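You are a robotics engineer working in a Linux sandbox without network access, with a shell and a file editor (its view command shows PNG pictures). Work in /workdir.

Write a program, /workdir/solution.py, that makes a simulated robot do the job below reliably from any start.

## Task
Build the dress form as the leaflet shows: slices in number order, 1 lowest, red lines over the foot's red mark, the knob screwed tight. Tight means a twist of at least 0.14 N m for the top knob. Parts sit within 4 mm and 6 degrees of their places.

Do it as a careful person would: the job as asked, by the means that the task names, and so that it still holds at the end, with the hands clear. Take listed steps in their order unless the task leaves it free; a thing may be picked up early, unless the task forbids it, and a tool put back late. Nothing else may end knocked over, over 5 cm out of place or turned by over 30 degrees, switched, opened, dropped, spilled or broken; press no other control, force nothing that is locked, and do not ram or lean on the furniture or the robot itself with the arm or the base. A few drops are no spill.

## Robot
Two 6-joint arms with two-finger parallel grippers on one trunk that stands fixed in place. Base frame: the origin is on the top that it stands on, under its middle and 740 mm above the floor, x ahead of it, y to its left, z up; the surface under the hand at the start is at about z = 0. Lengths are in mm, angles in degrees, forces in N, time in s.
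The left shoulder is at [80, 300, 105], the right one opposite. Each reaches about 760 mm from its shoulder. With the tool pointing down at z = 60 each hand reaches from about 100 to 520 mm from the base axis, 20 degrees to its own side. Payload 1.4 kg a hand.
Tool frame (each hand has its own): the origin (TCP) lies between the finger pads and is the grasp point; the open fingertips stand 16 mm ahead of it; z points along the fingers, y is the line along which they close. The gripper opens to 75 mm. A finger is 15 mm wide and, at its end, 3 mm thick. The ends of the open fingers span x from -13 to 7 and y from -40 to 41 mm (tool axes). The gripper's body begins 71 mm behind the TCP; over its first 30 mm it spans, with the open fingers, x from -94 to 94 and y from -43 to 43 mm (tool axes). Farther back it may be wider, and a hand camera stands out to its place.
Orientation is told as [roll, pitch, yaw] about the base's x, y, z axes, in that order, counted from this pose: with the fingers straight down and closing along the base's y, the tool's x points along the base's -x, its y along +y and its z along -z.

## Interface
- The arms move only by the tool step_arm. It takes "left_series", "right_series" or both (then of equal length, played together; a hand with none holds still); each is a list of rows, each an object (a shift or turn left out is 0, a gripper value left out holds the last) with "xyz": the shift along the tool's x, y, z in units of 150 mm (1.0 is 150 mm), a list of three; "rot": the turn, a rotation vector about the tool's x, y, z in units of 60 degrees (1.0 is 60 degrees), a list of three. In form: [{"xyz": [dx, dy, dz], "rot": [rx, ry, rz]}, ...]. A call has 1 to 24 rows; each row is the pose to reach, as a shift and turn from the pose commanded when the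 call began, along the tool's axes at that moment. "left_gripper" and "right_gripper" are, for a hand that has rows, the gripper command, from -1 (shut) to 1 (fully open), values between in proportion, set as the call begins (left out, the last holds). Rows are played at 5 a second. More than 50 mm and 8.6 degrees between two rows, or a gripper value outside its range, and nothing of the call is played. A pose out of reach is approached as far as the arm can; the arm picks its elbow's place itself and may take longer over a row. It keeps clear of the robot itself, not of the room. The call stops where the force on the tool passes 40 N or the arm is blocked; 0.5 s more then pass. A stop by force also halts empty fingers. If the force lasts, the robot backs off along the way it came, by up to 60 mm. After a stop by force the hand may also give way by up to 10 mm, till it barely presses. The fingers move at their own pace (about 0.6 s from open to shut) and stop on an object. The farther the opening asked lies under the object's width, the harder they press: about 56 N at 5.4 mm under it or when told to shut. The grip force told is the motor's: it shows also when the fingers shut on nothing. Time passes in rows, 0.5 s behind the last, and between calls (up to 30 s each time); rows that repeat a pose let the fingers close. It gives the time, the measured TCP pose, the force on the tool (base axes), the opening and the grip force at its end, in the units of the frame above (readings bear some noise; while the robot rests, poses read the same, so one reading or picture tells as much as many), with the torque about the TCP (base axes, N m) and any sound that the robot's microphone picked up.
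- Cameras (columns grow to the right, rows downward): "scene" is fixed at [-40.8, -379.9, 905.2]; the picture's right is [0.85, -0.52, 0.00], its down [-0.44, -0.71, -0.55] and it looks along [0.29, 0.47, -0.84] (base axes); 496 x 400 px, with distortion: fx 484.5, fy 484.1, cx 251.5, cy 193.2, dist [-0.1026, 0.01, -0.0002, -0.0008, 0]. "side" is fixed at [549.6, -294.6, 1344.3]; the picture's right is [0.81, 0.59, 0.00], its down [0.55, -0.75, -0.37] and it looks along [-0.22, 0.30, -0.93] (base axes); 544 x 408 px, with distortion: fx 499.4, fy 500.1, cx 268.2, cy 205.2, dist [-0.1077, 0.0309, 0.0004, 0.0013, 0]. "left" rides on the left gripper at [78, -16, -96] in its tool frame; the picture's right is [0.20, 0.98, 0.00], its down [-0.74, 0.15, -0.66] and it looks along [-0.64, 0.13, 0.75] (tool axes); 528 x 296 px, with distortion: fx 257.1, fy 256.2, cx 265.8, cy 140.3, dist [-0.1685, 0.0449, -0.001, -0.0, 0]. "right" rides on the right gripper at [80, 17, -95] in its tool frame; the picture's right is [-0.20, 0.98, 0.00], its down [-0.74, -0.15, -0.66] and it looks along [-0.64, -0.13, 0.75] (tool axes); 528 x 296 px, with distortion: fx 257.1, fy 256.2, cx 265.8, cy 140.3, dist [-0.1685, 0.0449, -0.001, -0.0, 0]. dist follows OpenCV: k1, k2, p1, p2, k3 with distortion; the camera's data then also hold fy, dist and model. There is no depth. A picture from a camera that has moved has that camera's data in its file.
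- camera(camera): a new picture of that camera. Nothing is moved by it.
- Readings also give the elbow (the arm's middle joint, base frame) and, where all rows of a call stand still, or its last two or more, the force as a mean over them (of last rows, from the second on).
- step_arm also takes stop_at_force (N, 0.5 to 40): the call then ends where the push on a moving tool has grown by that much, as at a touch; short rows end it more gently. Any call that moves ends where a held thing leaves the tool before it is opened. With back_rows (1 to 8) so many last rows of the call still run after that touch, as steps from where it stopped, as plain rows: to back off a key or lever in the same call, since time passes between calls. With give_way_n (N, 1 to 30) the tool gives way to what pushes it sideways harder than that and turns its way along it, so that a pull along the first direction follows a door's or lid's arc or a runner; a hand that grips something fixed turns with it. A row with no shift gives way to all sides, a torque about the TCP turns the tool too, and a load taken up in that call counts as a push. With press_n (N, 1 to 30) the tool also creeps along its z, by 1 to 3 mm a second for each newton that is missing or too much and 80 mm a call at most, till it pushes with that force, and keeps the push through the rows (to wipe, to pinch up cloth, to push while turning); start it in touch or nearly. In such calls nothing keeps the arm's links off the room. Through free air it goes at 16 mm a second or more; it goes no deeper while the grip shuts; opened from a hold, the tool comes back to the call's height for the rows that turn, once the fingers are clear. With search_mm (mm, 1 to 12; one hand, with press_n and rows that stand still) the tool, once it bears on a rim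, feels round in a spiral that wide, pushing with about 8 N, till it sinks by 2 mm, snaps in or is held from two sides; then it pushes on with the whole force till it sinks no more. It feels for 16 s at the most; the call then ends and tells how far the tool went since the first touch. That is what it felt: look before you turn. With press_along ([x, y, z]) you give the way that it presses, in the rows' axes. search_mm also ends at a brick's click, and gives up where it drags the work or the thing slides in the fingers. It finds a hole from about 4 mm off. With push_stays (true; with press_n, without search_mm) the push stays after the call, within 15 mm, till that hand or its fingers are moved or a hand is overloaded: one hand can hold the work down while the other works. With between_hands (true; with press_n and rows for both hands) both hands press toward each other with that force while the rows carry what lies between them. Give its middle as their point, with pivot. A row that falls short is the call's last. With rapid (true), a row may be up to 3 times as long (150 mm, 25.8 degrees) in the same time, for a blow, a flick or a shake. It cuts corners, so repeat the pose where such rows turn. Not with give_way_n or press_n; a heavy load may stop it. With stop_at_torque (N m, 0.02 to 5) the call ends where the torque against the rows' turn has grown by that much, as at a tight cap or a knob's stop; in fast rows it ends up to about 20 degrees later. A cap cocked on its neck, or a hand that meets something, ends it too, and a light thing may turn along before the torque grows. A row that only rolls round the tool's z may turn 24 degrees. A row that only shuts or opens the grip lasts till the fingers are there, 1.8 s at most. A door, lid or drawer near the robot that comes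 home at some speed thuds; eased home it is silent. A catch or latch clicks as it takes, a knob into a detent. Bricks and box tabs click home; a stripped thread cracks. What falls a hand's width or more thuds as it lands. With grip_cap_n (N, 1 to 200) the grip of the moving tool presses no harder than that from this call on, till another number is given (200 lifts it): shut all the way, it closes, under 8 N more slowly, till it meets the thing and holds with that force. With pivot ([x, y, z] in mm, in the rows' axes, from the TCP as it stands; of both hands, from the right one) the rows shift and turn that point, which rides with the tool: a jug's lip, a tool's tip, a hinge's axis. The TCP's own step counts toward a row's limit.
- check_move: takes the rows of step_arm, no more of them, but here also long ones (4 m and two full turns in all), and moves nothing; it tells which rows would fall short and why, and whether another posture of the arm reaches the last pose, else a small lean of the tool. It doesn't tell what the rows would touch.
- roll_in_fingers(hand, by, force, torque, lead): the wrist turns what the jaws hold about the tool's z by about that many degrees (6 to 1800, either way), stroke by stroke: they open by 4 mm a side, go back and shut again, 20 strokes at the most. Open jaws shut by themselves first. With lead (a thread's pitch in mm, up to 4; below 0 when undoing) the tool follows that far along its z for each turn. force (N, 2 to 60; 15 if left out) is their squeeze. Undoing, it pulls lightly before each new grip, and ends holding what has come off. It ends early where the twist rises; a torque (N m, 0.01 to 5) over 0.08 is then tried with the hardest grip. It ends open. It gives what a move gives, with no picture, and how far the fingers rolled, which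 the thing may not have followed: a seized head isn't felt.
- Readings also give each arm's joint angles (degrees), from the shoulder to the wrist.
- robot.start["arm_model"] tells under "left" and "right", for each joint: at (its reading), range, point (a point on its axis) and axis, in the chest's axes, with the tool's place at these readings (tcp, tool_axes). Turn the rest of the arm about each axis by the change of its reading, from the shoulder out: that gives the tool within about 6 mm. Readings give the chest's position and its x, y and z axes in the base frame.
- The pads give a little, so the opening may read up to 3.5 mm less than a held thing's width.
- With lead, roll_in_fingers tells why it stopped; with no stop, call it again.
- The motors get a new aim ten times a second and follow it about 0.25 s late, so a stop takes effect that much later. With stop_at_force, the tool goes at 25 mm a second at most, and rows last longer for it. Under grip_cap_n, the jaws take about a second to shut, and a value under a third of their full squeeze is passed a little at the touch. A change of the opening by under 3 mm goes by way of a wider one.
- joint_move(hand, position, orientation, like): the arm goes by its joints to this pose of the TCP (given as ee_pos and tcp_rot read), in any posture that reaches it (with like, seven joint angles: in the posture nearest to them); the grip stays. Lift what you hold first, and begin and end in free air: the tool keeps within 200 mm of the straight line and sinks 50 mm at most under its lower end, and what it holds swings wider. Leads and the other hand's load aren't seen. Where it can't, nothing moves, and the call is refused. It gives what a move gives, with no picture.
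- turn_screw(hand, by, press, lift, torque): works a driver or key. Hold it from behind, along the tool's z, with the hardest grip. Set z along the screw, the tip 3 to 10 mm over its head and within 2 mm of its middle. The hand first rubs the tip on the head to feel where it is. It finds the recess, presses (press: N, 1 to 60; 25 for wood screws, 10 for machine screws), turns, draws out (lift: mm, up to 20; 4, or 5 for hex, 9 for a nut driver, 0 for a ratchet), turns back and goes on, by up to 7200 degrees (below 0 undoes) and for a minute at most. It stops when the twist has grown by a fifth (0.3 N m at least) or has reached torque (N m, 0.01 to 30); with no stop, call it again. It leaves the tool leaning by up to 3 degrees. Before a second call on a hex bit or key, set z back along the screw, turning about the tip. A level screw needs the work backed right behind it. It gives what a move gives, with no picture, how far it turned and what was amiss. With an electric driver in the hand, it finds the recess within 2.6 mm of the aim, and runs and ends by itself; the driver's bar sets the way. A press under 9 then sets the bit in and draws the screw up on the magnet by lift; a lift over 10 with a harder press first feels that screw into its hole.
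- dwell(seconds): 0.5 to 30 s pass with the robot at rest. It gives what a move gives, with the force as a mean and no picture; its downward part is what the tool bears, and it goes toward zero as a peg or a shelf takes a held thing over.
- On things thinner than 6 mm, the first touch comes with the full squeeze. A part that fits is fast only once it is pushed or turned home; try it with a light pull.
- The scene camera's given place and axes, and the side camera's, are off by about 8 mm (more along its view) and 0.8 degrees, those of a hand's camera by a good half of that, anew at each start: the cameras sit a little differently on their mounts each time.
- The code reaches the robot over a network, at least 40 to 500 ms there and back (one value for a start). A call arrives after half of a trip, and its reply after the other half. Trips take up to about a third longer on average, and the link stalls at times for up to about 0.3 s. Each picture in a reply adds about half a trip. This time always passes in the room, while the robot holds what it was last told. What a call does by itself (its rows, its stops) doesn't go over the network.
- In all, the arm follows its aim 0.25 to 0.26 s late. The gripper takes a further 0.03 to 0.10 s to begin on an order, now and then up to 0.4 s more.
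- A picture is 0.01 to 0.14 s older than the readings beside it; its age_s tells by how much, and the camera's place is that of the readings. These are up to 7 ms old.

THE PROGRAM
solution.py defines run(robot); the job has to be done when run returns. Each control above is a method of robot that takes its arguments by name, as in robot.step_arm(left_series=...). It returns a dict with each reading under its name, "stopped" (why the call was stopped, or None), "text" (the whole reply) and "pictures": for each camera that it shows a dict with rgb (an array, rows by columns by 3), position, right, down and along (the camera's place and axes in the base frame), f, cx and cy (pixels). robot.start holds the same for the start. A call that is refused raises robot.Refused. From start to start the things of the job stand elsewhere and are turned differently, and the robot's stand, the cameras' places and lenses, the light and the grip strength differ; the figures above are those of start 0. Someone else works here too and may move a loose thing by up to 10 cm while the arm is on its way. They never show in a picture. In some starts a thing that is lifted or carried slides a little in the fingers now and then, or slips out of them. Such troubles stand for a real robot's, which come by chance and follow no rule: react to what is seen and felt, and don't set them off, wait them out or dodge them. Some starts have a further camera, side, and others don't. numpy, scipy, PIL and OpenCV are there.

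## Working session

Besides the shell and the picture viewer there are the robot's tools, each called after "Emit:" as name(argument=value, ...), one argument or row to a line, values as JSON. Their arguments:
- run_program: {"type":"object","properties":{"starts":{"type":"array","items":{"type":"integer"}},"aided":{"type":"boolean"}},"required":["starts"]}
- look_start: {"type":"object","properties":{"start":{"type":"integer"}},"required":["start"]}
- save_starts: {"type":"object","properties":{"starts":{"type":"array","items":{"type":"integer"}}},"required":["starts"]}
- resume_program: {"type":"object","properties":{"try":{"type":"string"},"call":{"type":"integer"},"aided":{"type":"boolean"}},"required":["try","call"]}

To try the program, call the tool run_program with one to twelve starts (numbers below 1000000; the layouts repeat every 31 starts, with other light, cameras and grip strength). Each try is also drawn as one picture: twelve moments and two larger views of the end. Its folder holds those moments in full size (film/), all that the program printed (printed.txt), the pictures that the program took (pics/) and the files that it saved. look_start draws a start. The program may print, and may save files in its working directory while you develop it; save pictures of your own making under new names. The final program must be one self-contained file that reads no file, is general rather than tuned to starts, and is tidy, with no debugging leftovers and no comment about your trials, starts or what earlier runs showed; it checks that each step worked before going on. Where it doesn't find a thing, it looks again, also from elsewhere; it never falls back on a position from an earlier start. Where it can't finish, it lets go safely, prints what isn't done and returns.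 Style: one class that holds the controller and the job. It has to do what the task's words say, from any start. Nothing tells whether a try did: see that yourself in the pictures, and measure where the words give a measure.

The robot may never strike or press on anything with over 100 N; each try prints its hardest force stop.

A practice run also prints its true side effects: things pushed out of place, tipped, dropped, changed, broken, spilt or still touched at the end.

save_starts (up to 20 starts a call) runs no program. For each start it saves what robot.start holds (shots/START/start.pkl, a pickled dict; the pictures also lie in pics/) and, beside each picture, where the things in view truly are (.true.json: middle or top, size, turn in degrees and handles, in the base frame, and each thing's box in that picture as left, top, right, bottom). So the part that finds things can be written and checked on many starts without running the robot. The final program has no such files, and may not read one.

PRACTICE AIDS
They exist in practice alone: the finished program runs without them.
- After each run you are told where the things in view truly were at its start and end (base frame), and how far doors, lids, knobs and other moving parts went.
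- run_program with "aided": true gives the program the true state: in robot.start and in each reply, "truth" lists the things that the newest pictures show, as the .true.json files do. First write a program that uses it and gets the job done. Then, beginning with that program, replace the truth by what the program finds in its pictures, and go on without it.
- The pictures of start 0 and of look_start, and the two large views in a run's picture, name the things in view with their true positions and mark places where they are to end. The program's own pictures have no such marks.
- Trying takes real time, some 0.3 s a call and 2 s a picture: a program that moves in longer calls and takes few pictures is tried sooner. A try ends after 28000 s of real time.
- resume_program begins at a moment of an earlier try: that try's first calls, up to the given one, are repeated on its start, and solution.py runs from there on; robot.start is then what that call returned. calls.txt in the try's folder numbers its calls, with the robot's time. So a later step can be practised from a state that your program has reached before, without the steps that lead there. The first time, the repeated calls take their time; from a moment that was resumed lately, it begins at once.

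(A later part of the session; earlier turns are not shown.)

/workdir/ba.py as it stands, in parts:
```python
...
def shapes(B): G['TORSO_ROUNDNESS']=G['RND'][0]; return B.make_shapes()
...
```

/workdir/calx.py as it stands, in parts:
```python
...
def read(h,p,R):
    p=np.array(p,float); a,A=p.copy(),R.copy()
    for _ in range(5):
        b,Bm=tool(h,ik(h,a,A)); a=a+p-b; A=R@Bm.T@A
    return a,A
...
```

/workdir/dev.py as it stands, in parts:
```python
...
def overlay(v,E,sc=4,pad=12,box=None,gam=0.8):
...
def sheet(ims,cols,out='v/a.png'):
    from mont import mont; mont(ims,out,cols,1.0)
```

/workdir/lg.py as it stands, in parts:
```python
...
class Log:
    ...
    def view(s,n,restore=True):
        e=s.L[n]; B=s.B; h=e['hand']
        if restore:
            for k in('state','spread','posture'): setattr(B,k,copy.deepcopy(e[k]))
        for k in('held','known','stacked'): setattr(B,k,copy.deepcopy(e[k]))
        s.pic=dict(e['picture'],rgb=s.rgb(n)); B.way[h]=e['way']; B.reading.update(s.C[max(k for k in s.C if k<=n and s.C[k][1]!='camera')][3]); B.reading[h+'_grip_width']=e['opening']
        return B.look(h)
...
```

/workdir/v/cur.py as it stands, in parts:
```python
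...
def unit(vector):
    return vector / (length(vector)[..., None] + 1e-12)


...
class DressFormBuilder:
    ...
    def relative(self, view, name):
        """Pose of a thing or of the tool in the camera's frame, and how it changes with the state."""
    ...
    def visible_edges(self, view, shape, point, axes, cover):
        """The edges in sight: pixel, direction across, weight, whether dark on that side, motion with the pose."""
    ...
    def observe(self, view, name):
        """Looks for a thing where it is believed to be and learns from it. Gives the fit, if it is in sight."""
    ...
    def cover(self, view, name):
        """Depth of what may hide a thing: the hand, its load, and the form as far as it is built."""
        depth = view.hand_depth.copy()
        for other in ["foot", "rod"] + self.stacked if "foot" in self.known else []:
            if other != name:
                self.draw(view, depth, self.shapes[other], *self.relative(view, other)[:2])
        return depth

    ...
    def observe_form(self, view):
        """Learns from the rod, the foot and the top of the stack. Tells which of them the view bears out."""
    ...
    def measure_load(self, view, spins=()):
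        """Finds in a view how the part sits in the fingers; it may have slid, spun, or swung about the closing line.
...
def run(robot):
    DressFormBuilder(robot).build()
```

View /workdir/v/a.png

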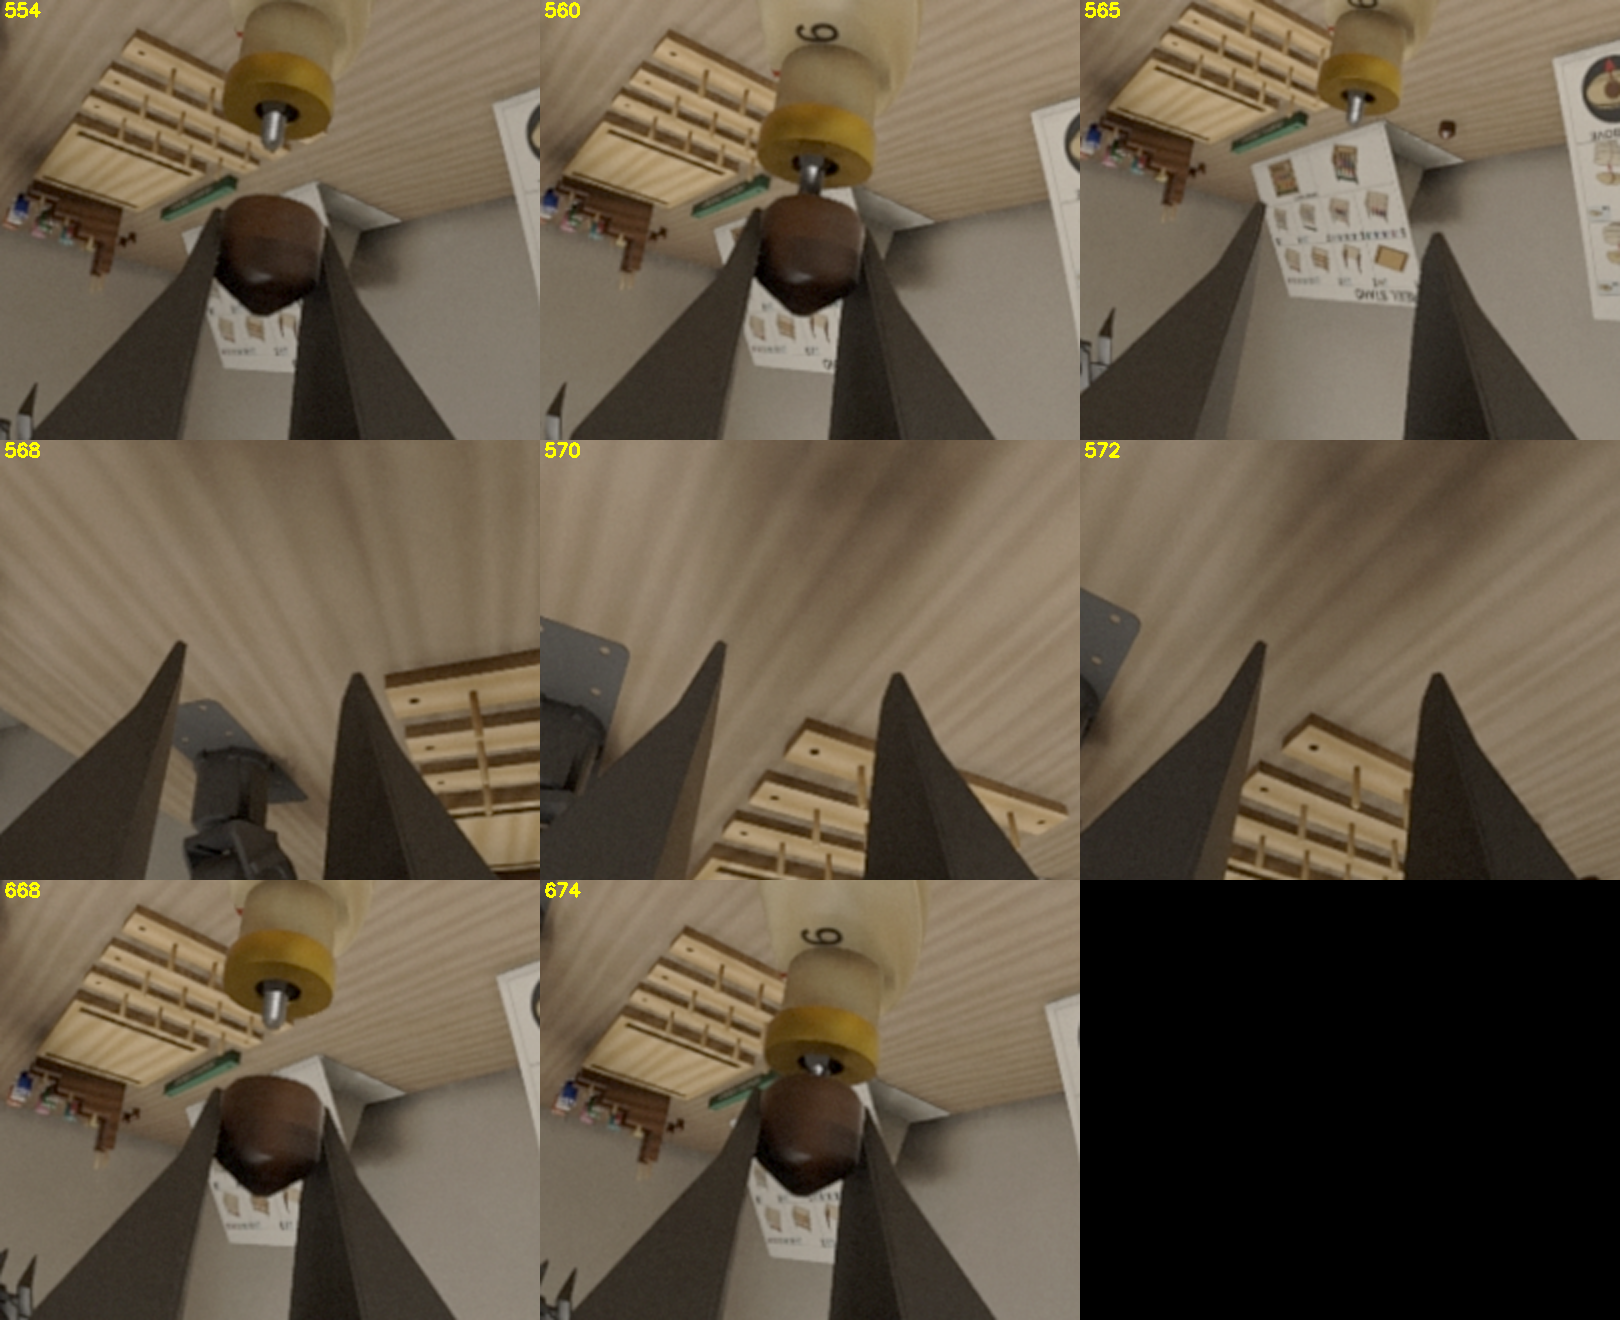

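```bash
cd /workdir; cat lg.py; cat dbg.py; sed -n 165,206p src/g_job.py; sed -n 78,95p src/g_job.py; grep -n "def observe" -A28 src/e_find.py
```

```text
from dev import *
from PIL import Image
import copy,types
class Log:
    def __init__(s,run):
        run='runs/'+run if not run.startswith('runs') else run
        s.run=run; s.L={e['n']:e for e in pickle.load(open(run+'/log.pkl','rb'))}; s.C={c[0]:c for c in pickle.load(open(run+'/calls.pkl','rb'))}
        d=pickle.load(open(glob.glob(run+'/snap_end*')[0],'rb')); R=types.SimpleNamespace(start=dict(d['reading'],pictures=d['pics'])); R.camera=lambda camera:{'pictures':{camera:s.pic}}
        s.B=DressFormBuilder(R); s.B.__dict__.update(d['vars']); s.off=None
    def snap(s,tag):
        d=pickle.load(open(sorted(glob.glob(s.run+'/snap_%s*'%tag))[-1],'rb')); s.B.__dict__.update(d['vars']); s.B.reading.update(d['reading']); return s.B
    def rgb(s,n):
        if s.off is None:
            F=sorted([f for f in glob.glob(s.run+'/pics/*.png') if 'scene' not in f],key=lambda f:int(os.path.basename(f).split('_')[0])); s.off=dict(zip(sorted(s.L)[::-1],F[::-1]))
        return np.array(Image.open(s.off[n]).convert('RGB'))
    def view(s,n,restore=True):
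        e=s.L[n]; B=s.B; h=e['hand']
        if restore:
            for k in('state','spread','posture'): setattr(B,k,copy.deepcopy(e[k]))
        for k in('held','known','stacked'): setattr(B,k,copy.deepcopy(e[k]))
        s.pic=dict(e['picture'],rgb=s.rgb(n)); B.way[h]=e['way']; B.reading.update(s.C[max(k for k in s.C if k<=n and s.C[k][1]!='camera')][3]); B.reading[h+'_grip_width']=e['opening']
        return B.look(h)
    def calls(s,a,b,h='left'):
        for n in range(a,b+1):
            _,k,arg,r=s.C[n]
            if k=='camera': print(n,'cam'); continue
            print(n,k[:5],{x.replace(h+'_',''):(round(y,2) if isinstance(y,float) else y) for x,y in arg.items() if x not in('like','position','orientation')},'t',r['t'],r[h+'_ee_pos'],r[h+'_tcp_rot'],'F',r[h+'_force'],'w',r[h+'_grip_width'],r['stopped'] or '')
    def show(s,ns,cols=3,sc=1.0,gam=.7):
        sheet([cv2.putText(cv2.resize((255*(s.rgb(n)[...,::-1]/255.)**gam).astype(np.uint8),None,fx=sc,fy=sc),str(n),(4,16),0,.6,(0,255,255),2) for n in ns],cols)
import pickle,time,traceback,os,json
np.set_printoptions(precision=1,suppress=True,linewidth=200)
NM={'dress form foot':'foot','turned stem':'stem','hem plate':'hem plate','pale neck':'neck','brass collar':'collar','top knob':'knob'}
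NM.update({f'number {w} slice':f'slice {i+1}' for i,w in enumerate('one two three four five six seven eight nine'.split())})
class Tap:
    def __init__(s,r,n=0): s.r=r; s.n=n; s.start=r.start; s.Refused=r.Refused; s.T={}; s.calls=[]; s.take(r.start)
    def take(s,rep):
        for t in rep.get('truth') or []: s.T[NM.get(t['name'],t['name'])]=t
    def __getattr__(s,k):
        def f(**a):
            s.n+=1; rep=getattr(s.r,k)(**a); s.take(rep)
            s.calls.append((s.n,k,{x:y for x,y in a.items() if 'series' not in x},{x:y for x,y in rep.items() if x not in('pictures','truth')}))
            if rep.get('stopped') or any('out of reach' in x for x in rep): s.stops=s.__dict__.get('stops',0)+1; s.stops<6 and print('  !call',s.n,str(rep.get('stopped'))[:70],[rep[x][:70] for x in rep if 'reach' in x])
            if k!='camera':
                for x in rep:
                    if 'sound' in x or 'heard' in x or 'microphone' in x: s.sounds=getattr(s,'sounds',[]) if 'sounds' in s.__dict__ else []; s.sounds.append((s.n,rep[x]))
            return rep
        return f
KEEP='snags way aim aim_lost held stacked known first_scores builder table room first_places state spread mount posture random'.split()
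class Dbg(DressFormBuilder):
    verbose=0
    def __init__(s,robot,snap=None):
        s.log=[]; s.out=open('detail.txt','w')
        if snap:
            d=pickle.load(open(snap,'rb')); robot.start.setdefault('pictures',{}); robot.start['pictures']=d['pics']
        DressFormBuilder.__init__(s,Tap(robot,d['n'] if snap else 0)); s.pics={h:{k:v for k,v in robot.start['pictures'][h].items() if k!='rgb'} for h in SIDE}
        if snap: s.__dict__.update(d['vars']); s.reading=dict(d['reading'],**{k:v for k,v in robot.start.items() if k!='pictures'})
    def say(s,*a): print(s.robot.n,*a,file=s.out,flush=True)
    def snap(s,tag): pickle.dump(dict(n=s.robot.n,pics=s.pics,reading={k:v for k,v in s.reading.items() if k!='pictures'},vars={k:getattr(s,k) for k in KEEP+[x for x in getattr(s,'more',[])] if hasattr(s,k)}),open('snap_%s_%d.pkl'%(tag.replace(' ',''),s.robot.n),'wb'))
    def look(s,hand):
        v=DressFormBuilder.look(s,hand); import copy,sys
        s.log.append(dict(n=s.robot.n,hand=hand,by=sys._getframe(1).f_code.co_name,picture={k:x for k,x in v.picture.items() if k!='rgb'},way=v.way,opening=v.opening,state=s.state.copy(),spread=s.spread.copy(),posture=dict(s.posture),held=copy.deepcopy(s.held),known=set(s.known),stacked=list(s.stacked),truth=dict(s.robot.T)))
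        return v
    def observe(s,view,name):
        p0=s.relative(view,name)[0] if s.verbose else 0; f=DressFormBuilder.observe(s,view,name)
        if s.verbose: s.say('   see',name,None if f is None else 'sc %.2f ag %.2f sh %.2f %s %s'%(f.score,f.agreement,f.share,f.point-p0,'' if f.good else 'BAD'))
        return f
    def find(s,*a):
        v,s.verbose=s.verbose,0; r=DressFormBuilder.find(s,*a); s.verbose=v; s.say('find',a[0],r,s.state[s.slots[a[0]]],s.first_scores.get(a[0])); return r
    def measure_load(s,view,*x):
        h=view.hand; p0,a0=s.load_pose(h); f=DressFormBuilder.measure_load(s,view,*x); p,a=s.load_pose(h); t=s.robot.T.get(s.held[h].name); A=s.pose(h)[1]@a
        s.say('   load sc %.2f ag %.2f'%(f.score,f.agreement),'moved',p-p0,to_rotvec(a@a0.T),'tilt %.1f'%np.degrees(np.arccos(A[2,2])),'true',t and t['tilt'],'w %.1f'%s.opening(h)); return f
    def play(s,h,*a,**k):
        ok=DressFormBuilder.play(s,h,*a,**k); s.robot.calls[-1][3]['aim']=s.aim[h].copy(); s.robot.calls[-1][3]['q']=s.joints(h); s.robot.calls[-1][3]['by']=(lambda f:(f.f_back if f.f_code.co_name=='follow' else f).f_code.co_name)(__import__('sys')._getframe(1)); return ok
    def pick(s,*a): s.say('pick',*a,s.state[s.slots[a[1]]]); s.picks=getattr(s,'picks',0)+1; return DressFormBuilder.pick(s,*a)
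    def drag(s,*a): s.say('drag',*a[:3],s.state[s.slots[a[1]]]); print('  drag',a[1]); return DressFormBuilder.drag(s,*a)
    def pull(s,*a): s.say('pull',*a,s.state[s.slots[a[0]]]); print('  pull',a[0]); return DressFormBuilder.pull(s,*a)
    def put_down(s,*a): s.say('put',*a); return DressFormBuilder.put_down(s,*a)
    def move_foot(s,*a): s.say('move foot',s.state[s.slots['foot']],*a[:3],a[3][0,2],a[3][-1]); return DressFormBuilder.move_foot(s,*a)
    def lower(s,height,offset):
        ok=DressFormBuilder.lower(s,height,offset); h=s.builder; held=s.held[h]; p,A=s.place('foot')
        e=(s.load_place(h)-p-height*UP)@(A@rot(2,held.yaw+held.turn)); s.say('   lower',round(height),offset,ok,e); s.blocks=getattr(s,'blocks',0)+(not ok and held.name!='knob'); return ok
    def held_gap(s):
        g=DressFormBuilder.held_gap(s); T=s.robot.T; s.say('   heldgap %.1f z %.1f'%(g,s.load_place(s.builder)[2]),'knob' in T and 'collar' in T and np.array(T['knob']['centre'])-T['collar']['centre']); return g
    def wiggle(s,*a):
        DressFormBuilder.wiggle(s,*a); s.say('   wiggle',a,'z %.1f'%s.load_place(s.builder)[2])
    def settle(s,h,p,a,**k):
        n=s.robot.n; DressFormBuilder.settle(s,h,p,a,**k); s.say('   settle',s.robot.n-n,'%.1f'%length(s.pose(h)[0]-p))
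    def knob_gap(s):
        g=DressFormBuilder.knob_gap(s); T=s.robot.T; s.say('   gap %.1f'%g,'knob' in T and (T['knob']['centre'],T['knob']['yaw'],T['knob']['tilt'],T['slice 9']['yaw'])); return g
    def turn_knob(s,tw,f):
        n=len(tw); r=DressFormBuilder.turn_knob(s,tw,f); s.say('stroke',f,r,tw[n:]); s.tw=tw; return r
    def explore(s):
        DressFormBuilder.explore(s); s.verbose=1; T=s.robot.T
        print('found',len(s.known),'missing',set(THINGS)-s.known,'hands',s.fit_hands(),'off',{n:int(length(s.place(n)[0][:2]-T[n]['centre'][:2])) for n in s.known if n in T and length(s.place(n)[0][:2]-T[n]['centre'][:2])>8})
    def persist(s,step,*a):
        tag=a[0] if a else step.__name__; s.snap(tag); s.say('=====',tag); s.picks=s.blocks=0
        r=DressFormBuilder.persist(s,step,*a); s.sum=getattr(s,'sum','')+' %s:%d/%d'%(tag[:2]+tag[-1],s.picks,s.blocks); return r
    def done(s):
        print('picks/blocks',getattr(s,'sum',''),'calls',s.robot.n,'t',s.reading.get('t'),'twists',getattr(s,'tw',[])[-5:])
        pickle.dump(s.log,open('log.pkl','wb')); pickle.dump(s.robot.calls,open('calls.pkl','wb')); s.snap('end')
def guarded(B,f):
    try: f()
    except Exception: traceback.print_exc()
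    finally: B.done()

    def take_hold(self, hand, name, turn, tilt, shift=0):
        """Grips a part on the table. Gives the angles by which it may have spun as the fingers shut."""
        def goal(back):
            point, axes = self.grasp_pose(name, self.state[self.slots[name]], turn, tilt, shift=shift)
            return point - back * axes[:, 2], axes

        self.use(hand)
        self.travel(hand, self.joints_for(hand, *goal(APPROACH)), self.open_for(name, turn))
        self.confirm(self.look(hand), name)
        self.slide(hand, *goal(28))
        self.confirm(self.look(hand), name)
        self.slide(hand, *goal(0), stride=8)
        self.settle(hand, *goal(0), within=1.0)
        skew = self.skew(name, turn)
        awkward = bool(skew or shift)
        self.grip(hand, 0, self.squeeze(name, awkward))
        # A slice that is gripped askew may spin toward its narrowest width.
        spins = np.linspace(0, skew, int(abs(skew) / 10) + 1)
        spins = spins[np.abs(self.opening(hand) + 2 - self.grip_line(name, turn - spins)[0]) < 5 + 3 * awkward]
        if not len(spins):
            self.grip(hand, self.open_for(name, turn))
            self.slide(hand, *goal(APPROACH))
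            self.known.discard(name)
            raise Trouble(f"the fingers missed the {name}")
        return spins

    def pick(self, hand, name, turn, tilt):
        """Takes a part up from the table."""
        spins = self.take_hold(hand, name, turn, tilt)
        self.lift(hand, name, *self.place(name), self.open_for(name, turn), turn, spins)

    def lift(self, hand, name, point, axes, opening, turn=0, spins=()):
        """Lifts a part that was gripped in this pose, and looks how it sits in the fingers."""
        camera, camera_axes = self.camera_pose(SimpleNamespace(hand=hand, q=self.joints(hand), way=self.way[hand]))
        rest = SimpleNamespace(point=(point - camera) @ camera_axes, axes=camera_axes.T @ axes)
        self.held[hand] = SimpleNamespace(name=name, point=rest.point, axes=rest.axes, rest=rest, clarity=0.5,
                                          width=self.opening(hand), opening=opening, turn=turn)
        self.rise(hand, self.pose(hand)[0][2] + APPROACH)
        self.measure_load(self.look(hand), spins)

    def drag(self, hand, name, spot, axes):
    def locate(self, name):
        if name not in self.known and not self.search(name):
            raise Trouble(f"the {name} is not to be found")

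    def observe_form(self, view):
        """Learns from the rod, the foot and the top of the stack. Tells which of them the view bears out."""
        names = SLICES[-1:] + ["neck", "collar"] if "knob" in self.stacked else ["foot"] + self.stacked[-2:] + ["rod"]
        for retry in (True, False):
            fits = {name: self.observe(view, name) for name in names}
            seen = {name for name, found in fits.items() if found and found.good}
            if seen or not retry or not any(fits.values()):
                return seen
            self.unsettle("foot", 3)

    def check_foot(self):
        """Looks at the foot from two sides, and searches for it if it is not where it should be."""
        views = self.views_of(self.place("foot")[0] + 40 * UP, 330, [0, 10, 20, 30], 2)
        if not any([self.observe_form(view) - {"rod"} for view in views]):
4:    def observe(self, view, name):
5-        """Looks for a thing where it is believed to be and learns from it. Gives the fit, if it is in sight."""
6-        self.fade(view.hand, view.q)
7-        point, axes, jacobian = self.relative(view, name)
8-        if not (0.5 * length(point) < point[2] < 600 and length(self.project(view, point) - [264, 148]) < 290):
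9-            return None
10-        if name == "rod":
11-            # Its shiny faces may vanish against the background, so they tell nothing sure about its yaw.
12-            jacobian[:, self.slots["foot"][2]] = 0
13-        floor = np.diag([0.15, 0.15, 0.2 + 0.004 * point[2], 0.7, 0.7, 0.7]) ** 2
14-        expected = jacobian @ self.spread @ jacobian.T + floor
15-        slack = np.diag([1, 1, 1, 0.3, 0.3, 0.3]) ** 2
16-        found = self.fit(view, self.shapes[name], point, axes, expected + slack, self.cover(view, name))
17-        on_table = name in self.known and name not in self.stacked
18-        if found is None or found.share < {"foot": 0.3, "rod": 0.06}.get(name, 0.55 if on_table else 0.12):
19-            return None
20-        change = np.linalg.solve(np.linalg.inv(expected) + found.information, found.pull)
21-        surprise = np.sqrt(change @ np.linalg.solve(expected, change))
22-        found.good = found.score > 0.4 and found.agreement > 0.4 and surprise < 6
23-        if found.good:
24-            self.learn(jacobian, found, floor)
25-        return found
26-
27:    def observe_fingers(self, view):
28-        """Learns from the fingers' outline how the camera sits on the hand."""
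29-        point, axes, jacobian = self.relative(view, "tool")
30-        floor = np.diag([0.3, 0.3, 0.8, 0.5, 0.5, 0.5]) ** 2
31-        cover = np.full_like(view.hand_depth, 1e4)
32-        cover[-80:] = 1
33-        expected = jacobian @ self.spread @ jacobian.T + floor
34-        found = self.fit(view, self.fingers(view.opening), point, axes, expected, cover)
35-        if found and found.score > 0.5:
36-            self.learn(jacobian, found, floor)
37-
38-    def cover(self, view, name):
39-        """Depth of what may hide a thing: the hand, its load, and the form as far as it is built."""
40-        depth = view.hand_depth.copy()
41-        for other in ["foot", "rod"] + self.stacked if "foot" in self.known else []:
42-            if other != name:
43-                self.draw(view, depth, self.shapes[other], *self.relative(view, other)[:2])
44-        return depth
45-
46-    def from_above(self, view, height, step):
47-        """A view laid out on a level plane, y growing with the row: colours, where they are valid, and the grid."""
48-        x, y = (np.arange(0, size, step, np.float32) + low for low, size in zip(ROOM_CORNER[:2], ROOM_SIZE))
49-        grid = np.dstack(np.broadcast_arrays(x, y[:, None], np.float32(height))).astype(np.float32)
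50-        camera, turn = self.camera_pose(view)
51-        points = (grid - np.float32(camera)) @ np.float32(turn)
52-        pixels = self.project(view, points)
53-        free = np.float32(cv2.erode(view.hand_depth, np.ones((7, 7))) > 1e3)
54-        valid = (self.sample(free, pixels) > 0.99) & (length(points) < 2.6 * (camera[2] - height))
55-        colour = self.sample(view.light, pixels)
```

```bash
cd /workdir; cat > t61.py <<'E'
from lg import *
import sys
def gaps(B,view):
    f=B.measure_load(view); point=f.point
    B.observe_form(view)
    collar,axes,_=B.relative(view,'collar'); found=B.observe(view,'collar')
    good=bool(found and found.good)
    c=(found.point if good else collar)+B.shapes['collar'].height*axes[:,2]
    up=axes[:,2]; d=point-c; ray=unit(point)
    fw=unit(ray-up*(ray@up)); side=np.cross(up,fw)
    g=d@up; app=g-(d@fw)*(ray@up)/(ray@fw)
    return 'gap %.1f beyond %.1f side %.1f app %.1f  dip %.0f good %d sc %.2f ag %.2f tilt %.1f'%(g,d@fw,d@side,app,np.degrees(np.arcsin(-ray@up)),good,f.score,f.agreement,np.degrees(np.arccos(f.axes[:,2]@up)))
def one(run):
    out=[]
    try: L=Log(run)
    except Exception as e: return []
    for n,e in L.L.items():
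        if e['by']=='held_gap':
            try:
                v=L.view(n); T=e['truth']; L.B.builder=v.hand
                out.append('%s %d %s %s'%(run[5:],n,gaps(L.B,v),np.array(T['knob']['centre'])-T['collar']['centre'] if 'knob' in T and 'collar' in T else ''))
            except Exception as x: out.append('%s %d ERR %r'%(run,n,x))
    return out
if __name__=='__main__':
    from multiprocessing import Pool
    runs=[r for r in sorted(glob.glob('runs/0[234]*')) if os.path.exists(r+'/detail.txt') and 'heldgap' in open(r+'/detail.txt').read()]
    with Pool(4) as p:
        for o in p.imap(one,runs):
            for l in o: print(l)
E
nproc; time python3 t61.py
```

```text
2
runs/022_start10 537 ERR AttributeError("'types.SimpleNamespace' object has no attribute 'rest'")
runs/022_start10 539 ERR AttributeError("'types.SimpleNamespace' object has no attribute 'rest'")
runs/022_start35 577 ERR AttributeError("'types.SimpleNamespace' object has no attribute 'rest'")
runs/022_start36 641 ERR AttributeError("'types.SimpleNamespace' object has no attribute 'rest'")
runs/022_start39 589 ERR AttributeError("'types.SimpleNamespace' object has no attribute 'rest'")
runs/022_start39 591 ERR AttributeError("'types.SimpleNamespace' object has no attribute 'rest'")
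runs/022_start54 541 ERR AttributeError("'types.SimpleNamespace' object has no attribute 'rest'")
runs/022_start54 543 ERR AttributeError("'types.SimpleNamespace' object has no attribute 'rest'")
runs/022_start6 563 ERR AttributeError("'types.SimpleNamespace' object has no attribute 'rest'")
runs/028_start12 567 ERR AttributeError("'types.SimpleNamespace' object has no attribute 'rest'")
runs/028_start12 570 ERR AttributeError("'types.SimpleNamespace' object has no attribute 'rest'")
runs/028_start33 674 ERR AttributeError("'types.SimpleNamespace' object has no attribute 'rest'")
runs/028_start40 685 ERR AttributeError("'types.SimpleNamespace' object has no attribute 'rest'")
runs/028_start42 599 ERR AttributeError("'types.SimpleNamespace' object has no attribute 'rest'")
runs/028_start44 509 ERR AttributeError("'types.SimpleNamespace' object has no attribute 'rest'")
runs/028_start46 586 ERR AttributeError("'types.SimpleNamespace' object has no attribute 'rest'")
runs/028_start47 508 ERR AttributeError("'types.SimpleNamespace' object has no attribute 'rest'")
runs/028_start49 563 ERR AttributeError("'types.SimpleNamespace' object has no attribute 'rest'")
runs/028_start51 570 ERR AttributeError("'types.SimpleNamespace' object has no attribute 'rest'")
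runs/034_start32 543 ERR AttributeError("'types.SimpleNamespace' object has no attribute 'rest'")
runs/034_start34 563 ERR AttributeError("'types.SimpleNamespace' object has no attribute 'rest'")
runs/034_start38 516 ERR AttributeError("'types.SimpleNamespace' object has no attribute 'rest'")
runs/034_start45 558 ERR AttributeError("'types.SimpleNamespace' object has no attribute 'rest'")
runs/034_start50 643 ERR AttributeError("'types.SimpleNamespace' object has no attribute 'rest'")
runs/034_start52 602 ERR AttributeError("'types.SimpleNamespace' object has no attribute 'rest'")
runs/034_start53 596 ERR AttributeError("'types.SimpleNamespace' object has no attribute 'rest'")
runs/034_start56 521 ERR AttributeError("'types.SimpleNamespace' object has no attribute 'rest'")
runs/034_start56 524 ERR AttributeError("'types.SimpleNamespace' object has no attribute 'rest'")
runs/034_start56 532 ERR AttributeError("'types.SimpleNamespace' object has no attribute 'rest'")
runs/034_start56 535 ERR AttributeError("'types.SimpleNamespace' object has no attribute 'rest'")
runs/034_start56 545 ERR AttributeError("'types.SimpleNamespace' object has no attribute 'rest'")
runs/034_start56 548 ERR AttributeError("'types.SimpleNamespace' object has no attribute 'rest'")
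runs/034_start56 558 ERR AttributeError("'types.SimpleNamespace' object has no attribute 'rest'")
runs/034_start56 561 ERR AttributeError("'types.SimpleNamespace' object has no attribute 'rest'")
runs/034_start56 571 ERR AttributeError("'types.SimpleNamespace' object has no attribute 'rest'")
runs/034_start56 574 ERR AttributeError("'types.SimpleNamespace' object has no attribute 'rest'")
runs/034_start56 584 ERR AttributeError("'types.SimpleNamespace' object has no attribute 'rest'")
runs/034_start56 587 ERR AttributeError("'types.SimpleNamespace' object has no attribute 'rest'")
runs/034_start56 593 ERR AttributeError("'types.SimpleNamespace' object has no attribute 'rest'")
runs/034_start58 610 ERR AttributeError("'types.SimpleNamespace' object has no attribute 'rest'")
runs/034_start59 547 ERR AttributeError("'types.SimpleNamespace' object has no attribute 'rest'")
runs/035_start55 494 ERR AttributeError("'types.SimpleNamespace' object has no attribute 'rest'")
runs/035_start57 683 ERR AttributeError("'types.SimpleNamespace' object has no attribute 'rest'")
runs/035_start60 626 ERR AttributeError("'types.SimpleNamespace' object has no attribute 'rest'")
runs/035_start61 627 ERR AttributeError("'types.SimpleNamespace' object has no attribute 'rest'")
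runs/035_start72 560 ERR AttributeError("'types.SimpleNamespace' object has no attribute 'rest'")
runs/035_start79 645 ERR AttributeError("'types.SimpleNamespace' object has no attribute 'rest'")
runs/035_start81 523 ERR AttributeError("'types.SimpleNamespace' object has no attribute 'rest'")
runs/037_start104 579 ERR AttributeError("'types.SimpleNamespace' object has no attribute 'rest'")
runs/037_start104 582 ERR AttributeError("'types.SimpleNamespace' object has no attribute 'rest'")
runs/037_start104 589 ERR AttributeError("'types.SimpleNamespace' object has no attribute 'rest'")
runs/037_start105 493 ERR AttributeError("'types.SimpleNamespace' object has no attribute 'rest'")
real	0m34.501s
user	1m1.990s
sys	0m4.676s
```

```bash
cd /workdir; python3 - <<'E'
s=open('t61.py').read()
s=s.replace("""L.B.builder=v.hand
""","""L.B.builder=v.hand
                h0=L.L[max(k for k,x in L.L.items() if k<n and x['by']=='lift')]['held'][v.hand]; H=L.B.held[v.hand]
                H.rest=SimpleNamespace(point=h0.point,axes=h0.axes); H.clarity=getattr(H,'clarity',.5)
""").replace("Pool(4)","Pool(2)")
open('t61.py','w').write(s)
E
time python3 t61.py
```

```text
runs/022_start10 537 ERR ValueError('max() iterable argument is empty')
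runs/022_start10 539 ERR ValueError('max() iterable argument is empty')
runs/022_start35 577 ERR ValueError('max() iterable argument is empty')
runs/022_start36 641 ERR ValueError('max() iterable argument is empty')
runs/022_start39 589 ERR ValueError('max() iterable argument is empty')
runs/022_start39 591 ERR ValueError('max() iterable argument is empty')
runs/022_start54 541 ERR ValueError('max() iterable argument is empty')
runs/022_start54 543 ERR ValueError('max() iterable argument is empty')
runs/022_start6 563 ERR ValueError('max() iterable argument is empty')
028_start12 567 gap 8.7 beyond 1.0 side -1.5 app 9.1  dip 22 good 0 sc 0.73 ag 0.66 tilt 0.8 [ 0. -2. 28.]
028_start12 570 gap 5.8 beyond -3.5 side 0.0 app 4.3  dip 23 good 0 sc 0.64 ag 0.49 tilt 1.1 [ 1.  0. 25.]
028_start33 674 gap 7.1 beyond 1.7 side 0.1 app 7.8  dip 22 good 1 sc 0.67 ag 0.68 tilt 0.5 [ 0.  0. 25.]
028_start40 685 gap 7.3 beyond 1.0 side -1.0 app 7.8  dip 26 good 1 sc 0.57 ag 0.67 tilt 1.1 [ 1. -1. 25.]
028_start42 599 gap 8.2 beyond -2.2 side 0.8 app 7.2  dip 23 good 1 sc 0.65 ag 0.68 tilt 0.2 [ 0.  0. 25.]
028_start44 509 gap 7.3 beyond 2.0 side 0.2 app 8.1  dip 21 good 1 sc 0.67 ag 0.72 tilt 2.9 [ 0.  1. 25.]
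028_start46 586 gap 7.3 beyond 1.6 side 0.1 app 7.9  dip 22 good 1 sc 0.71 ag 0.68 tilt 0.6 [ 1.  0. 25.]
028_start47 508 gap 7.2 beyond 1.2 side 0.7 app 7.5  dip 13 good 1 sc 0.70 ag 0.74 tilt 0.5 [ 1.  1. 25.]
028_start49 563 gap 7.5 beyond 0.4 side 0.2 app 7.6  dip 16 good 1 sc 0.73 ag 0.71 tilt 0.4 [ 1.  0. 25.]
028_start51 570 gap 7.2 beyond 1.3 side 0.3 app 7.5  dip 12 good 1 sc 0.72 ag 0.74 tilt 0.5 [ 0.  0. 25.]
034_start32 543 gap 4.9 beyond 2.3 side 0.5 app 5.8  dip 23 good 0 sc 0.73 ag 0.58 tilt 6.8 [ 1.  0. 25.]
034_start34 563 gap 7.2 beyond 2.8 side 1.2 app 8.5  dip 25 good 1 sc 0.65 ag 0.69 tilt 7.3 [ 0.  1. 25.]
034_start38 516 gap 7.2 beyond 0.3 side 0.6 app 7.3  dip 28 good 1 sc 0.71 ag 0.74 tilt 0.5 [ 0.  0. 25.]
034_start45 558 gap -1.5 beyond -3.1 side 2.6 app -3.2  dip 29 good 1 sc 0.59 ag 0.61 tilt 10.8 [ 0. -1. 25.]
034_start50 643 gap 7.2 beyond 2.0 side -0.0 app 7.8  dip 16 good 1 sc 0.67 ag 0.73 tilt 1.4 [ 0.  0. 25.]
034_start52 602 gap 5.0 beyond -1.9 side 0.1 app 4.2  dip 25 good 0 sc 0.71 ag 0.70 tilt 0.7 [ 0.  1. 25.]
034_start53 596 gap 7.6 beyond -0.2 side 0.3 app 7.5  dip 25 good 1 sc 0.70 ag 0.59 tilt 0.6 [ 0.  0. 25.]
034_start56 521 gap 10.8 beyond 4.8 side -0.6 app 12.2  dip 17 good 1 sc 0.73 ag 0.73 tilt 0.8 [ 3. -5. 28.]
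034_start56 524 gap 10.8 beyond 6.3 side -0.7 app 12.7  dip 17 good 1 sc 0.74 ag 0.79 tilt 1.1 [ 4. -6. 28.]
034_start56 532 gap 11.1 beyond 2.9 side -2.2 app 12.0  dip 18 good 1 sc 0.73 ag 0.71 tilt 0.3 [ 2. -5. 28.]
034_start56 535 gap 10.8 beyond 3.8 side -1.9 app 12.0  dip 18 good 1 sc 0.73 ag 0.67 tilt 0.3 [ 2. -5. 28.]
034_start56 545 gap 10.9 beyond 3.7 side -1.4 app 12.0  dip 17 good 1 sc 0.73 ag 0.72 tilt 1.0 [ 2. -5. 28.]
034_start56 548 gap 10.8 beyond 4.9 side -0.5 app 12.4  dip 17 good 1 sc 0.73 ag 0.75 tilt 0.6 [ 4. -5. 28.]
034_start56 558 gap 10.7 beyond 5.6 side -0.4 app 12.5  dip 18 good 1 sc 0.77 ag 0.77 tilt 1.5 [ 4. -5. 28.]
034_start56 561 gap 10.8 beyond 5.3 side 0.2 app 12.5  dip 17 good 1 sc 0.72 ag 0.75 tilt 0.7 [ 4. -5. 28.]
034_start56 571 gap 10.9 beyond 5.0 side 0.1 app 12.4  dip 17 good 1 sc 0.73 ag 0.73 tilt 0.9 [ 4. -5. 28.]
034_start56 574 gap 10.8 beyond 6.8 side 0.2 app 12.8  dip 17 good 1 sc 0.69 ag 0.76 tilt 1.2 [ 5. -6. 28.]
034_start56 584 gap 10.4 beyond 6.8 side -2.6 app 12.4  dip 16 good 1 sc 0.73 ag 0.75 tilt 3.7 [ 1. -6. 28.]
034_start56 587 gap 10.9 beyond 4.6 side -3.1 app 12.2  dip 16 good 1 sc 0.70 ag 0.76 tilt 1.7 [ 1. -6. 28.]
034_start56 593 gap 7.0 beyond 1.3 side 0.5 app 7.5  dip 20 good 1 sc 0.74 ag 0.75 tilt 1.4 [ 0.  0. 25.]
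034_start58 610 gap 6.9 beyond 3.7 side -0.0 app 8.3  dip 21 good 1 sc 0.78 ag 0.67 tilt 5.0 [ 0. -1. 25.]
034_start59 547 gap 7.3 beyond 1.0 side 0.9 app 7.8  dip 28 good 1 sc 0.66 ag 0.64 tilt 0.9 [ 0.  1. 25.]
035_start55 494 gap 7.2 beyond 2.3 side -0.0 app 8.0  dip 20 good 1 sc 0.65 ag 0.59 tilt 3.5 [ 0.  0. 25.]
035_start57 683 gap 5.9 beyond -0.7 side 1.1 app 5.6  dip 23 good 0 sc 0.69 ag 0.62 tilt 0.9 [ 1.  0. 25.]
035_start60 626 gap 7.0 beyond 2.0 side -0.2 app 8.0  dip 26 good 1 sc 0.59 ag 0.67 tilt 0.9 [ 0. -1. 25.]
035_start61 627 gap 7.4 beyond 0.9 side -0.9 app 7.8  dip 25 good 1 sc 0.62 ag 0.69 tilt 1.1 [ 0.  0. 25.]
035_start72 560 gap 4.7 beyond 0.8 side 0.2 app 5.1  dip 24 good 0 sc 0.73 ag 0.65 tilt 2.7 [ 0.  0. 25.]
035_start79 645 gap -2.4 beyond -1.1 side 2.9 app -2.9  dip 27 good 1 sc 0.53 ag 0.63 tilt 10.4 [ 0. -1. 25.]
035_start81 523 gap 7.2 beyond 1.1 side 0.3 app 7.5  dip 12 good 1 sc 0.73 ag 0.74 tilt 0.6 [ 1.  0. 25.]
037_start104 579 gap 10.0 beyond -0.1 side -2.2 app 10.0  dip 26 good 1 sc 0.73 ag 0.78 tilt 0.5 [-3. -1. 28.]
037_start104 582 gap 10.4 beyond -0.6 side -2.2 app 10.2  dip 25 good 1 sc 0.73 ag 0.75 tilt 0.4 [-3. -1. 28.]
037_start104 589 gap 7.8 beyond -0.2 side 0.1 app 7.7  dip 27 good 1 sc 0.68 ag 0.64 tilt 1.9 [ 0.  0. 25.]
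037_start105 493 gap 5.0 beyond -1.1 side -0.2 app 4.7  dip 16 good 0 sc 0.67 ag 0.73 tilt 1.3 [ 1.  0. 25.]
real	0m30.507s
user	0m56.730s
sys	0m2.156s
```

```bash
cd /workdir; cat > t62.py <<'E'
from lg import *
for run,n in [('035_start72',560),('037_start105',493),('034_start52',602),('034_start32',543),('035_start57',683),('028_start12',567),('028_start12',570),('035_start60',626),('035_start81',523)]:
    L=Log(run); v=L.view(n); B=L.B; B.builder=v.hand; H=B.held[v.hand]; H.rest=SimpleNamespace(point=H.point,axes=H.axes); H.clarity=getattr(H,'clarity',.5)
    p0=H.point.copy(); f=B.measure_load(v); up=B.relative(v,'collar')[1][:,2]
    print(run,n,'knob moved up %.1f'%((f.point-p0)@up),'pred gap %.1f'%((f.point-B.relative(v,'collar')[0])@up-B.shapes['collar'].height))
    for name in ['foot','neck','collar','rod','collar']:
        p=B.relative(v,name)[0]; o=B.observe(v,name)
        print('   ',name,o and 'sc %.2f ag %.2f sh %.2f good %d d %s up %.1f'%(o.score,o.agreement,o.share,o.good,(o.point-p).round(1),(o.point-p)@up),'gap %.1f'%((f.point-B.relative(v,'collar')[0])@up-B.shapes['collar'].height))
E
python3 t62.py
```

```text
035_start72 560 knob moved up 0.1 pred gap 4.9
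    foot None gap 5.1
    neck sc 0.54 ag 0.46 sh 0.30 good 1 d [-0.1  0.8 -0.3] up 0.9 gap 4.8
    collar sc 0.79 ag 0.85 sh 0.75 good 0 d [ 0.8 -2.8 -0.7] up -2.5 gap 4.8
    rod None gap 4.8
    collar sc 0.79 ag 0.85 sh 0.75 good 0 d [ 0.8 -2.8 -0.7] up -2.5 gap 4.8
037_start105 493 knob moved up 0.0 pred gap 5.0
    foot None gap 5.1
    neck sc 0.47 ag 0.51 sh 0.37 good 1 d [ 0.5  0.7 -0.6] up 0.8 gap 4.9
    collar sc 0.78 ag 0.86 sh 0.80 good 0 d [ 0.1 -2.6 -0.8] up -2.4 gap 4.9
    rod None gap 4.9
    collar sc 0.78 ag 0.86 sh 0.80 good 0 d [ 0.1 -2.6 -0.8] up -2.4 gap 4.9
034_start52 602 knob moved up 0.2 pred gap 5.1
    foot None gap 5.2
    neck sc 0.47 ag 0.61 sh 0.38 good 1 d [ 2.1  0.9 -0.6] up 0.8 gap 5.0
    collar sc 0.79 ag 0.88 sh 0.72 good 0 d [ 0.4 -2.6 -0.5] up -2.4 gap 5.0
    rod None gap 5.0
    collar sc 0.79 ag 0.88 sh 0.72 good 0 d [ 0.4 -2.6 -0.5] up -2.4 gap 5.0
034_start32 543 knob moved up -0.1 pred gap 5.0
    foot None gap 5.1
    neck sc 0.52 ag 0.60 sh 0.31 good 1 d [-0.1  0.7 -0.1] up 0.8 gap 4.8
    collar sc 0.73 ag 0.86 sh 0.74 good 0 d [-0.1 -2.7  0.4] up -2.7 gap 4.8
    rod None gap 4.8
    collar sc 0.73 ag 0.86 sh 0.74 good 0 d [-0.1 -2.7  0.4] up -2.7 gap 4.8
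035_start57 683 knob moved up -0.2 pred gap 6.4
    foot None gap 6.3
    neck sc 0.48 ag 0.61 sh 0.29 good 1 d [-1.3  2.1  1.6] up 1.7 gap 5.9
    collar sc 0.81 ag 0.85 sh 0.75 good 0 d [ 0.9 -1.8 -2. ] up -1.3 gap 5.9
    rod None gap 5.9
    collar sc 0.81 ag 0.85 sh 0.75 good 0 d [ 0.9 -1.8 -1.9] up -1.3 gap 5.9
028_start12 567 knob moved up -0.0 pred gap 9.1
    foot None gap 9.0
    neck sc 0.53 ag 0.53 sh 0.31 good 1 d [0.9 1.9 0.4] up 1.6 gap 8.6
    collar sc 0.78 ag 0.83 sh 0.84 good 0 d [-0.5 -2.1 -1.7] up -1.6 gap 8.6
    rod None gap 8.6
    collar sc 0.77 ag 0.82 sh 0.86 good 0 d [-0.4 -2.1 -1.8] up -1.5 gap 8.6
028_start12 570 knob moved up -8.1 pred gap -2.5
    foot None gap -2.5
    neck sc 0.45 ag 0.48 sh 0.36 good 1 d [-0.8  0.7 -1.2] up 1.0 gap -2.6
    collar sc 0.81 ag 0.88 sh 0.55 good 0 d [-0.2 -2.1 -2. ] up -1.5 gap -2.6
    rod None gap -2.6
    collar sc 0.81 ag 0.88 sh 0.55 good 0 d [-0.2 -2.1 -2. ] up -1.5 gap -2.6
035_start60 626 knob moved up -0.0 pred gap 6.3
    foot None gap 6.1
    neck sc 0.75 ag 0.76 sh 0.17 good 1 d [0.1 0.1 0.6] up -0.1 gap 6.1
    collar sc 0.78 ag 0.88 sh 0.73 good 1 d [ 0.8 -0.7  0.5] up -0.9 gap 6.5
    rod None gap 6.5
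    collar sc 0.78 ag 0.89 sh 0.73 good 1 d [ 0.4 -0.4  0.5] up -0.5 gap 6.7
035_start81 523 knob moved up -0.0 pred gap 6.5
    foot None gap 6.3
    neck sc 0.76 ag 0.76 sh 0.17 good 1 d [ 1.  -0.4  0.9] up -0.6 gap 6.5
    collar sc 0.79 ag 0.78 sh 0.84 good 1 d [-0.1 -0.7  0.1] up -0.7 gap 6.9
    rod None gap 6.9
    collar sc 0.79 ag 0.78 sh 0.84 good 1 d [-0.1 -0.3  0.1] up -0.3 gap 7.1
```

```bash
cd /workdir; awk '/===== collar/,/stroke/' runs/035_start72/detail.txt | cut -c1-150 | head -70; grep -n "def overlay" -A14 dev.py; grep -n "neck\|collar\|knob" src/a_head.py src/ab_parts.py src/b_shapes.py
```

```text
524 ===== collar
524 pick left collar 340 32.0 [492.5 178.6   0.1]
526    see collar sc 0.84 ag 0.91 sh 0.99 [-1.1  0.3  1.3] 
528    see collar sc 0.86 ag 0.90 sh 0.99 [0.1 0.5 0.4] 
533    settle 4 0.8
536    load sc 0.83 ag 0.81 moved [ 0.4  1.5 -0.2] [-0.   0.1 -0.1] tilt 1.1 true 1 w 27.5
538    load sc 0.82 ag 0.84 moved [-0.3 -0.2  0.4] [ 0.3  0.1 -0.2] tilt 0.6 true 0 w 27.5
538    see foot None
538    see slice 9 sc 0.50 ag 0.52 sh 0.39 [ 0.1 -0.6 -0.8] 
538    see neck sc 0.78 ag 0.78 sh 0.66 [ 0.2 -0.5  0.8] 
538    see rod sc 0.56 ag 0.62 sh 0.14 [ 0.1  0.6 -0.1] 
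539    settle 0 0.3
540    lower 238 (0, 0, 0) True [ 0.1 -1.3  0.3]
541    lower 232 (0, 0, 0) True [ 0.6 -0.3  0.3]
542    lower 234 (0, 0, 0) True [ 0.4  0.2 -0.7]
545    see foot None
545    see neck None
545    see collar sc 0.75 ag 0.79 sh 0.85 [ 0.8 -0.9 -0.2] 
545    see rod None
545 ===== fit_knob
545 pick left knob 0 32.0 [311.3 237.4  -0.1]
547    see knob sc 0.69 ag 0.96 sh 0.98 [-1.1  0.6  1. ] 
549    see knob sc 0.64 ag 0.93 sh 0.98 [-0.1 -0.1  0.8] 
551    settle 1 0.8
554    load sc 0.78 ag 0.88 moved [-1.2  1.2  0.6] [-0.1  0.2 -0. ] tilt 0.8 true 0 w 24.7
556    load sc 0.81 ag 0.82 moved [-0.4 -0.   0.4] [ 0.  -0.8 -0. ] tilt 0.9 true 1 w 24.7
556    see foot None
556    see neck sc 0.48 ag 0.46 sh 0.28 [-1.   2.1  1.6] 
556    see collar sc 0.76 ag 0.85 sh 0.88 [ 0.7 -2.5 -1.2] BAD
556    see rod None
557    settle 0 0.3
558    lower 244 (0, 0, 0) True [0.2 0.3 1.9]
559    wiggle (250.0, 3, 2) z 245.9
560    load sc 0.72 ag 0.65 moved [-0.3  0.1  0.2] [-0.2 -0.8  0.2] tilt 1.6 true 0 w 24.7
560    see foot None
560    see neck sc 0.51 ag 0.45 sh 0.30 [-0.1  0.8 -0.3] 
560    see collar sc 0.79 ag 0.85 sh 0.75 [ 0.8 -2.8 -0.7] BAD
560    see rod None
560    see collar sc 0.79 ag 0.85 sh 0.75 [ 0.8 -2.8 -0.7] BAD
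560    heldgap 4.7 z 245.7 [ 0.  0. 25.]
565    see slice 9 sc 0.64 ag 0.61 sh 0.31 [ 0.1 -2.3 -2.6] 
565    see neck sc 0.45 ag 0.44 sh 0.29 [-0.6  1.4  0.9] 
565    see collar sc 0.76 ag 0.81 sh 0.61 [ 0.5 -1.5 -1.2] 
565    gap 6.1 ([312.0, 357.0, 261.0], -177.0, 0, -148.0)
575 stroke 25 (84.0, np.False_) [0.03, 0.06, 0.04, 0.08, 0.05, 0.04]
30:def overlay(v,E,sc=4,pad=12,box=None,gam=0.8):
31-    P=np.vstack([e.pixels for e in E]); lo=np.maximum(P.min(0)-pad,0).astype(int); hi=(P.max(0)+pad).astype(int)
32-    if box is not None: lo,hi=np.array(box[:2]),np.array(box[2:])
33-    im=v.picture['rgb'][lo[1]:hi[1],lo[0]:hi[0],::-1]
34-    if sc>20: sc=sc/max(im.shape[:2])
35-    im=cv2.resize(im,None,fx=sc,fy=sc,interpolation=cv2.INTER_CUBIC); im=(255*(im/255.)**gam).astype(np.uint8)
36-    for e in E:
37-        for p,a,m in zip(e.pixels,e.across,e.marked):
38-            c=(p-lo+0.5)*sc-0.5; cv2.circle(im,tuple(np.round(c*8).astype(int)),7,(255,255,0) if m else (0,255,0),-1,cv2.LINE_AA,3)
39-    return im
40-def sheet(ims,cols,out='v/a.png'):
41-    from mont import mont; mont(ims,out,cols,1.0)
src/a_head.py:1:"""Builds the dress form: stem, hem plate, slices 1 to 9, neck and collar go on the rod, then the knob.
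src/a_head.py:72:PARTS = ["stem", "hem plate"] + SLICES + ["neck", "collar", "knob"]
src/a_head.py:75:REVERSIBLE = ["stem", "hem plate", "neck", "collar"]  # both their ends are alike
src/a_head.py:82:    "neck": [(12.9, 0), (13.1, 18), (5.8, 18)],
src/a_head.py:83:    "collar": [(14.6, 0), (14.7, 9), (6, 9)],
src/a_head.py:84:    "knob": [(11.5, 0), (12.7, 17.5), (11, 20.4), (3.7, 25.9), (0.1, 27)],
src/a_head.py:123:TIP_HEIGHTS = {"stem": 8.0, "hem plate": 1.0, "collar": 1.0}  # of the fingertips over a part's base, if not 2
src/a_head.py:137:KNOB_STARTED = 8.5  # gap to the collar under which the stud is in the knob's hole
```

```bash
cd /workdir; cat > t63.py <<'E'
from lg import *
ims=[]
for run,n in [('035_start72',556),('037_start105',489),('035_start60',622),('035_start81',519)]:
    L=Log(run); n=max(k for k,e in L.L.items() if e['by']=='aim_at_rod' and e['held'][e['hand']].name=='knob'); v=L.view(n); B=L.B
    E=[]
    for name in ['slice 9','neck','collar']:
        p,a,_=B.relative(v,name); E.append(B.visible_edges(v,B.shapes[name],p,a,B.cover(v,name)))
    ims.append(overlay(v,E,5,box=(210,0,340,100)))
    E=[]
    for name in ['neck','collar']:
        st=B.state.copy(),B.spread.copy(); f=B.observe(v,name); B.state,B.spread=st
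        if f: E.append(B.visible_edges(v,B.shapes[name],f.point,f.axes,B.cover(v,name))); print(run,name,f.score,f.agreement,f.share,f.good)
    ims.append(overlay(v,E,5,box=(210,0,340,100)))
sheet(ims,2)
E
python3 t63.py; grep -n "def seat" -A6 src/*.py
```

```text
035_start72 neck 0.48488986417181257 0.46717354066437206 0.27564646040431856 True
035_start72 collar 0.7563850218645866 0.8541476340818368 0.8733351771358769 True
037_start105 neck 0.46750788462787046 0.5655159460657739 0.31052665158186776 True
037_start105 collar 0.7502185435374576 0.8560938088828498 0.8766140801671775 False
035_start60 neck 0.785507955801187 0.8790196049281362 0.13674568354030034 True
035_start60 collar 0.7379246816634698 0.8315532380485745 0.8796894482354853 True
035_start81 collar 0.7479002152481938 0.7908940061864246 0.8299788278137507 True
src/e_find.py:361:    def seat(self, name=None):
src/e_find.py-362-        """The height at which a part, or else the next one, sits on the rod."""
src/e_find.py-363-        below = self.stacked if name is None else PARTS[:PARTS.index(name)]
src/e_find.py-364-        return sum(self.shapes[part].height for part in ["foot"] + below)
--
src/g_job.py:463:    def seated(self, name):
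src/g_job.py-464-        """Counts a part as stacked if a view, from where the hand is or from elsewhere, shows it on its seat."""
src/g_job.py-465-        self.stacked.append(name)
src/g_job.py-466-        seat, seen = self.place("foot")[0] + self.seat() * UP, False
src/g_job.py-467-        try:
src/g_job.py-468-            seen = self.seat(name) > 130 and name in self.observe_form(self.look(self.builder))
src/g_job.py-469-            seen = seen or any(name in self.observe_form(view) for count in (1, 3)
```

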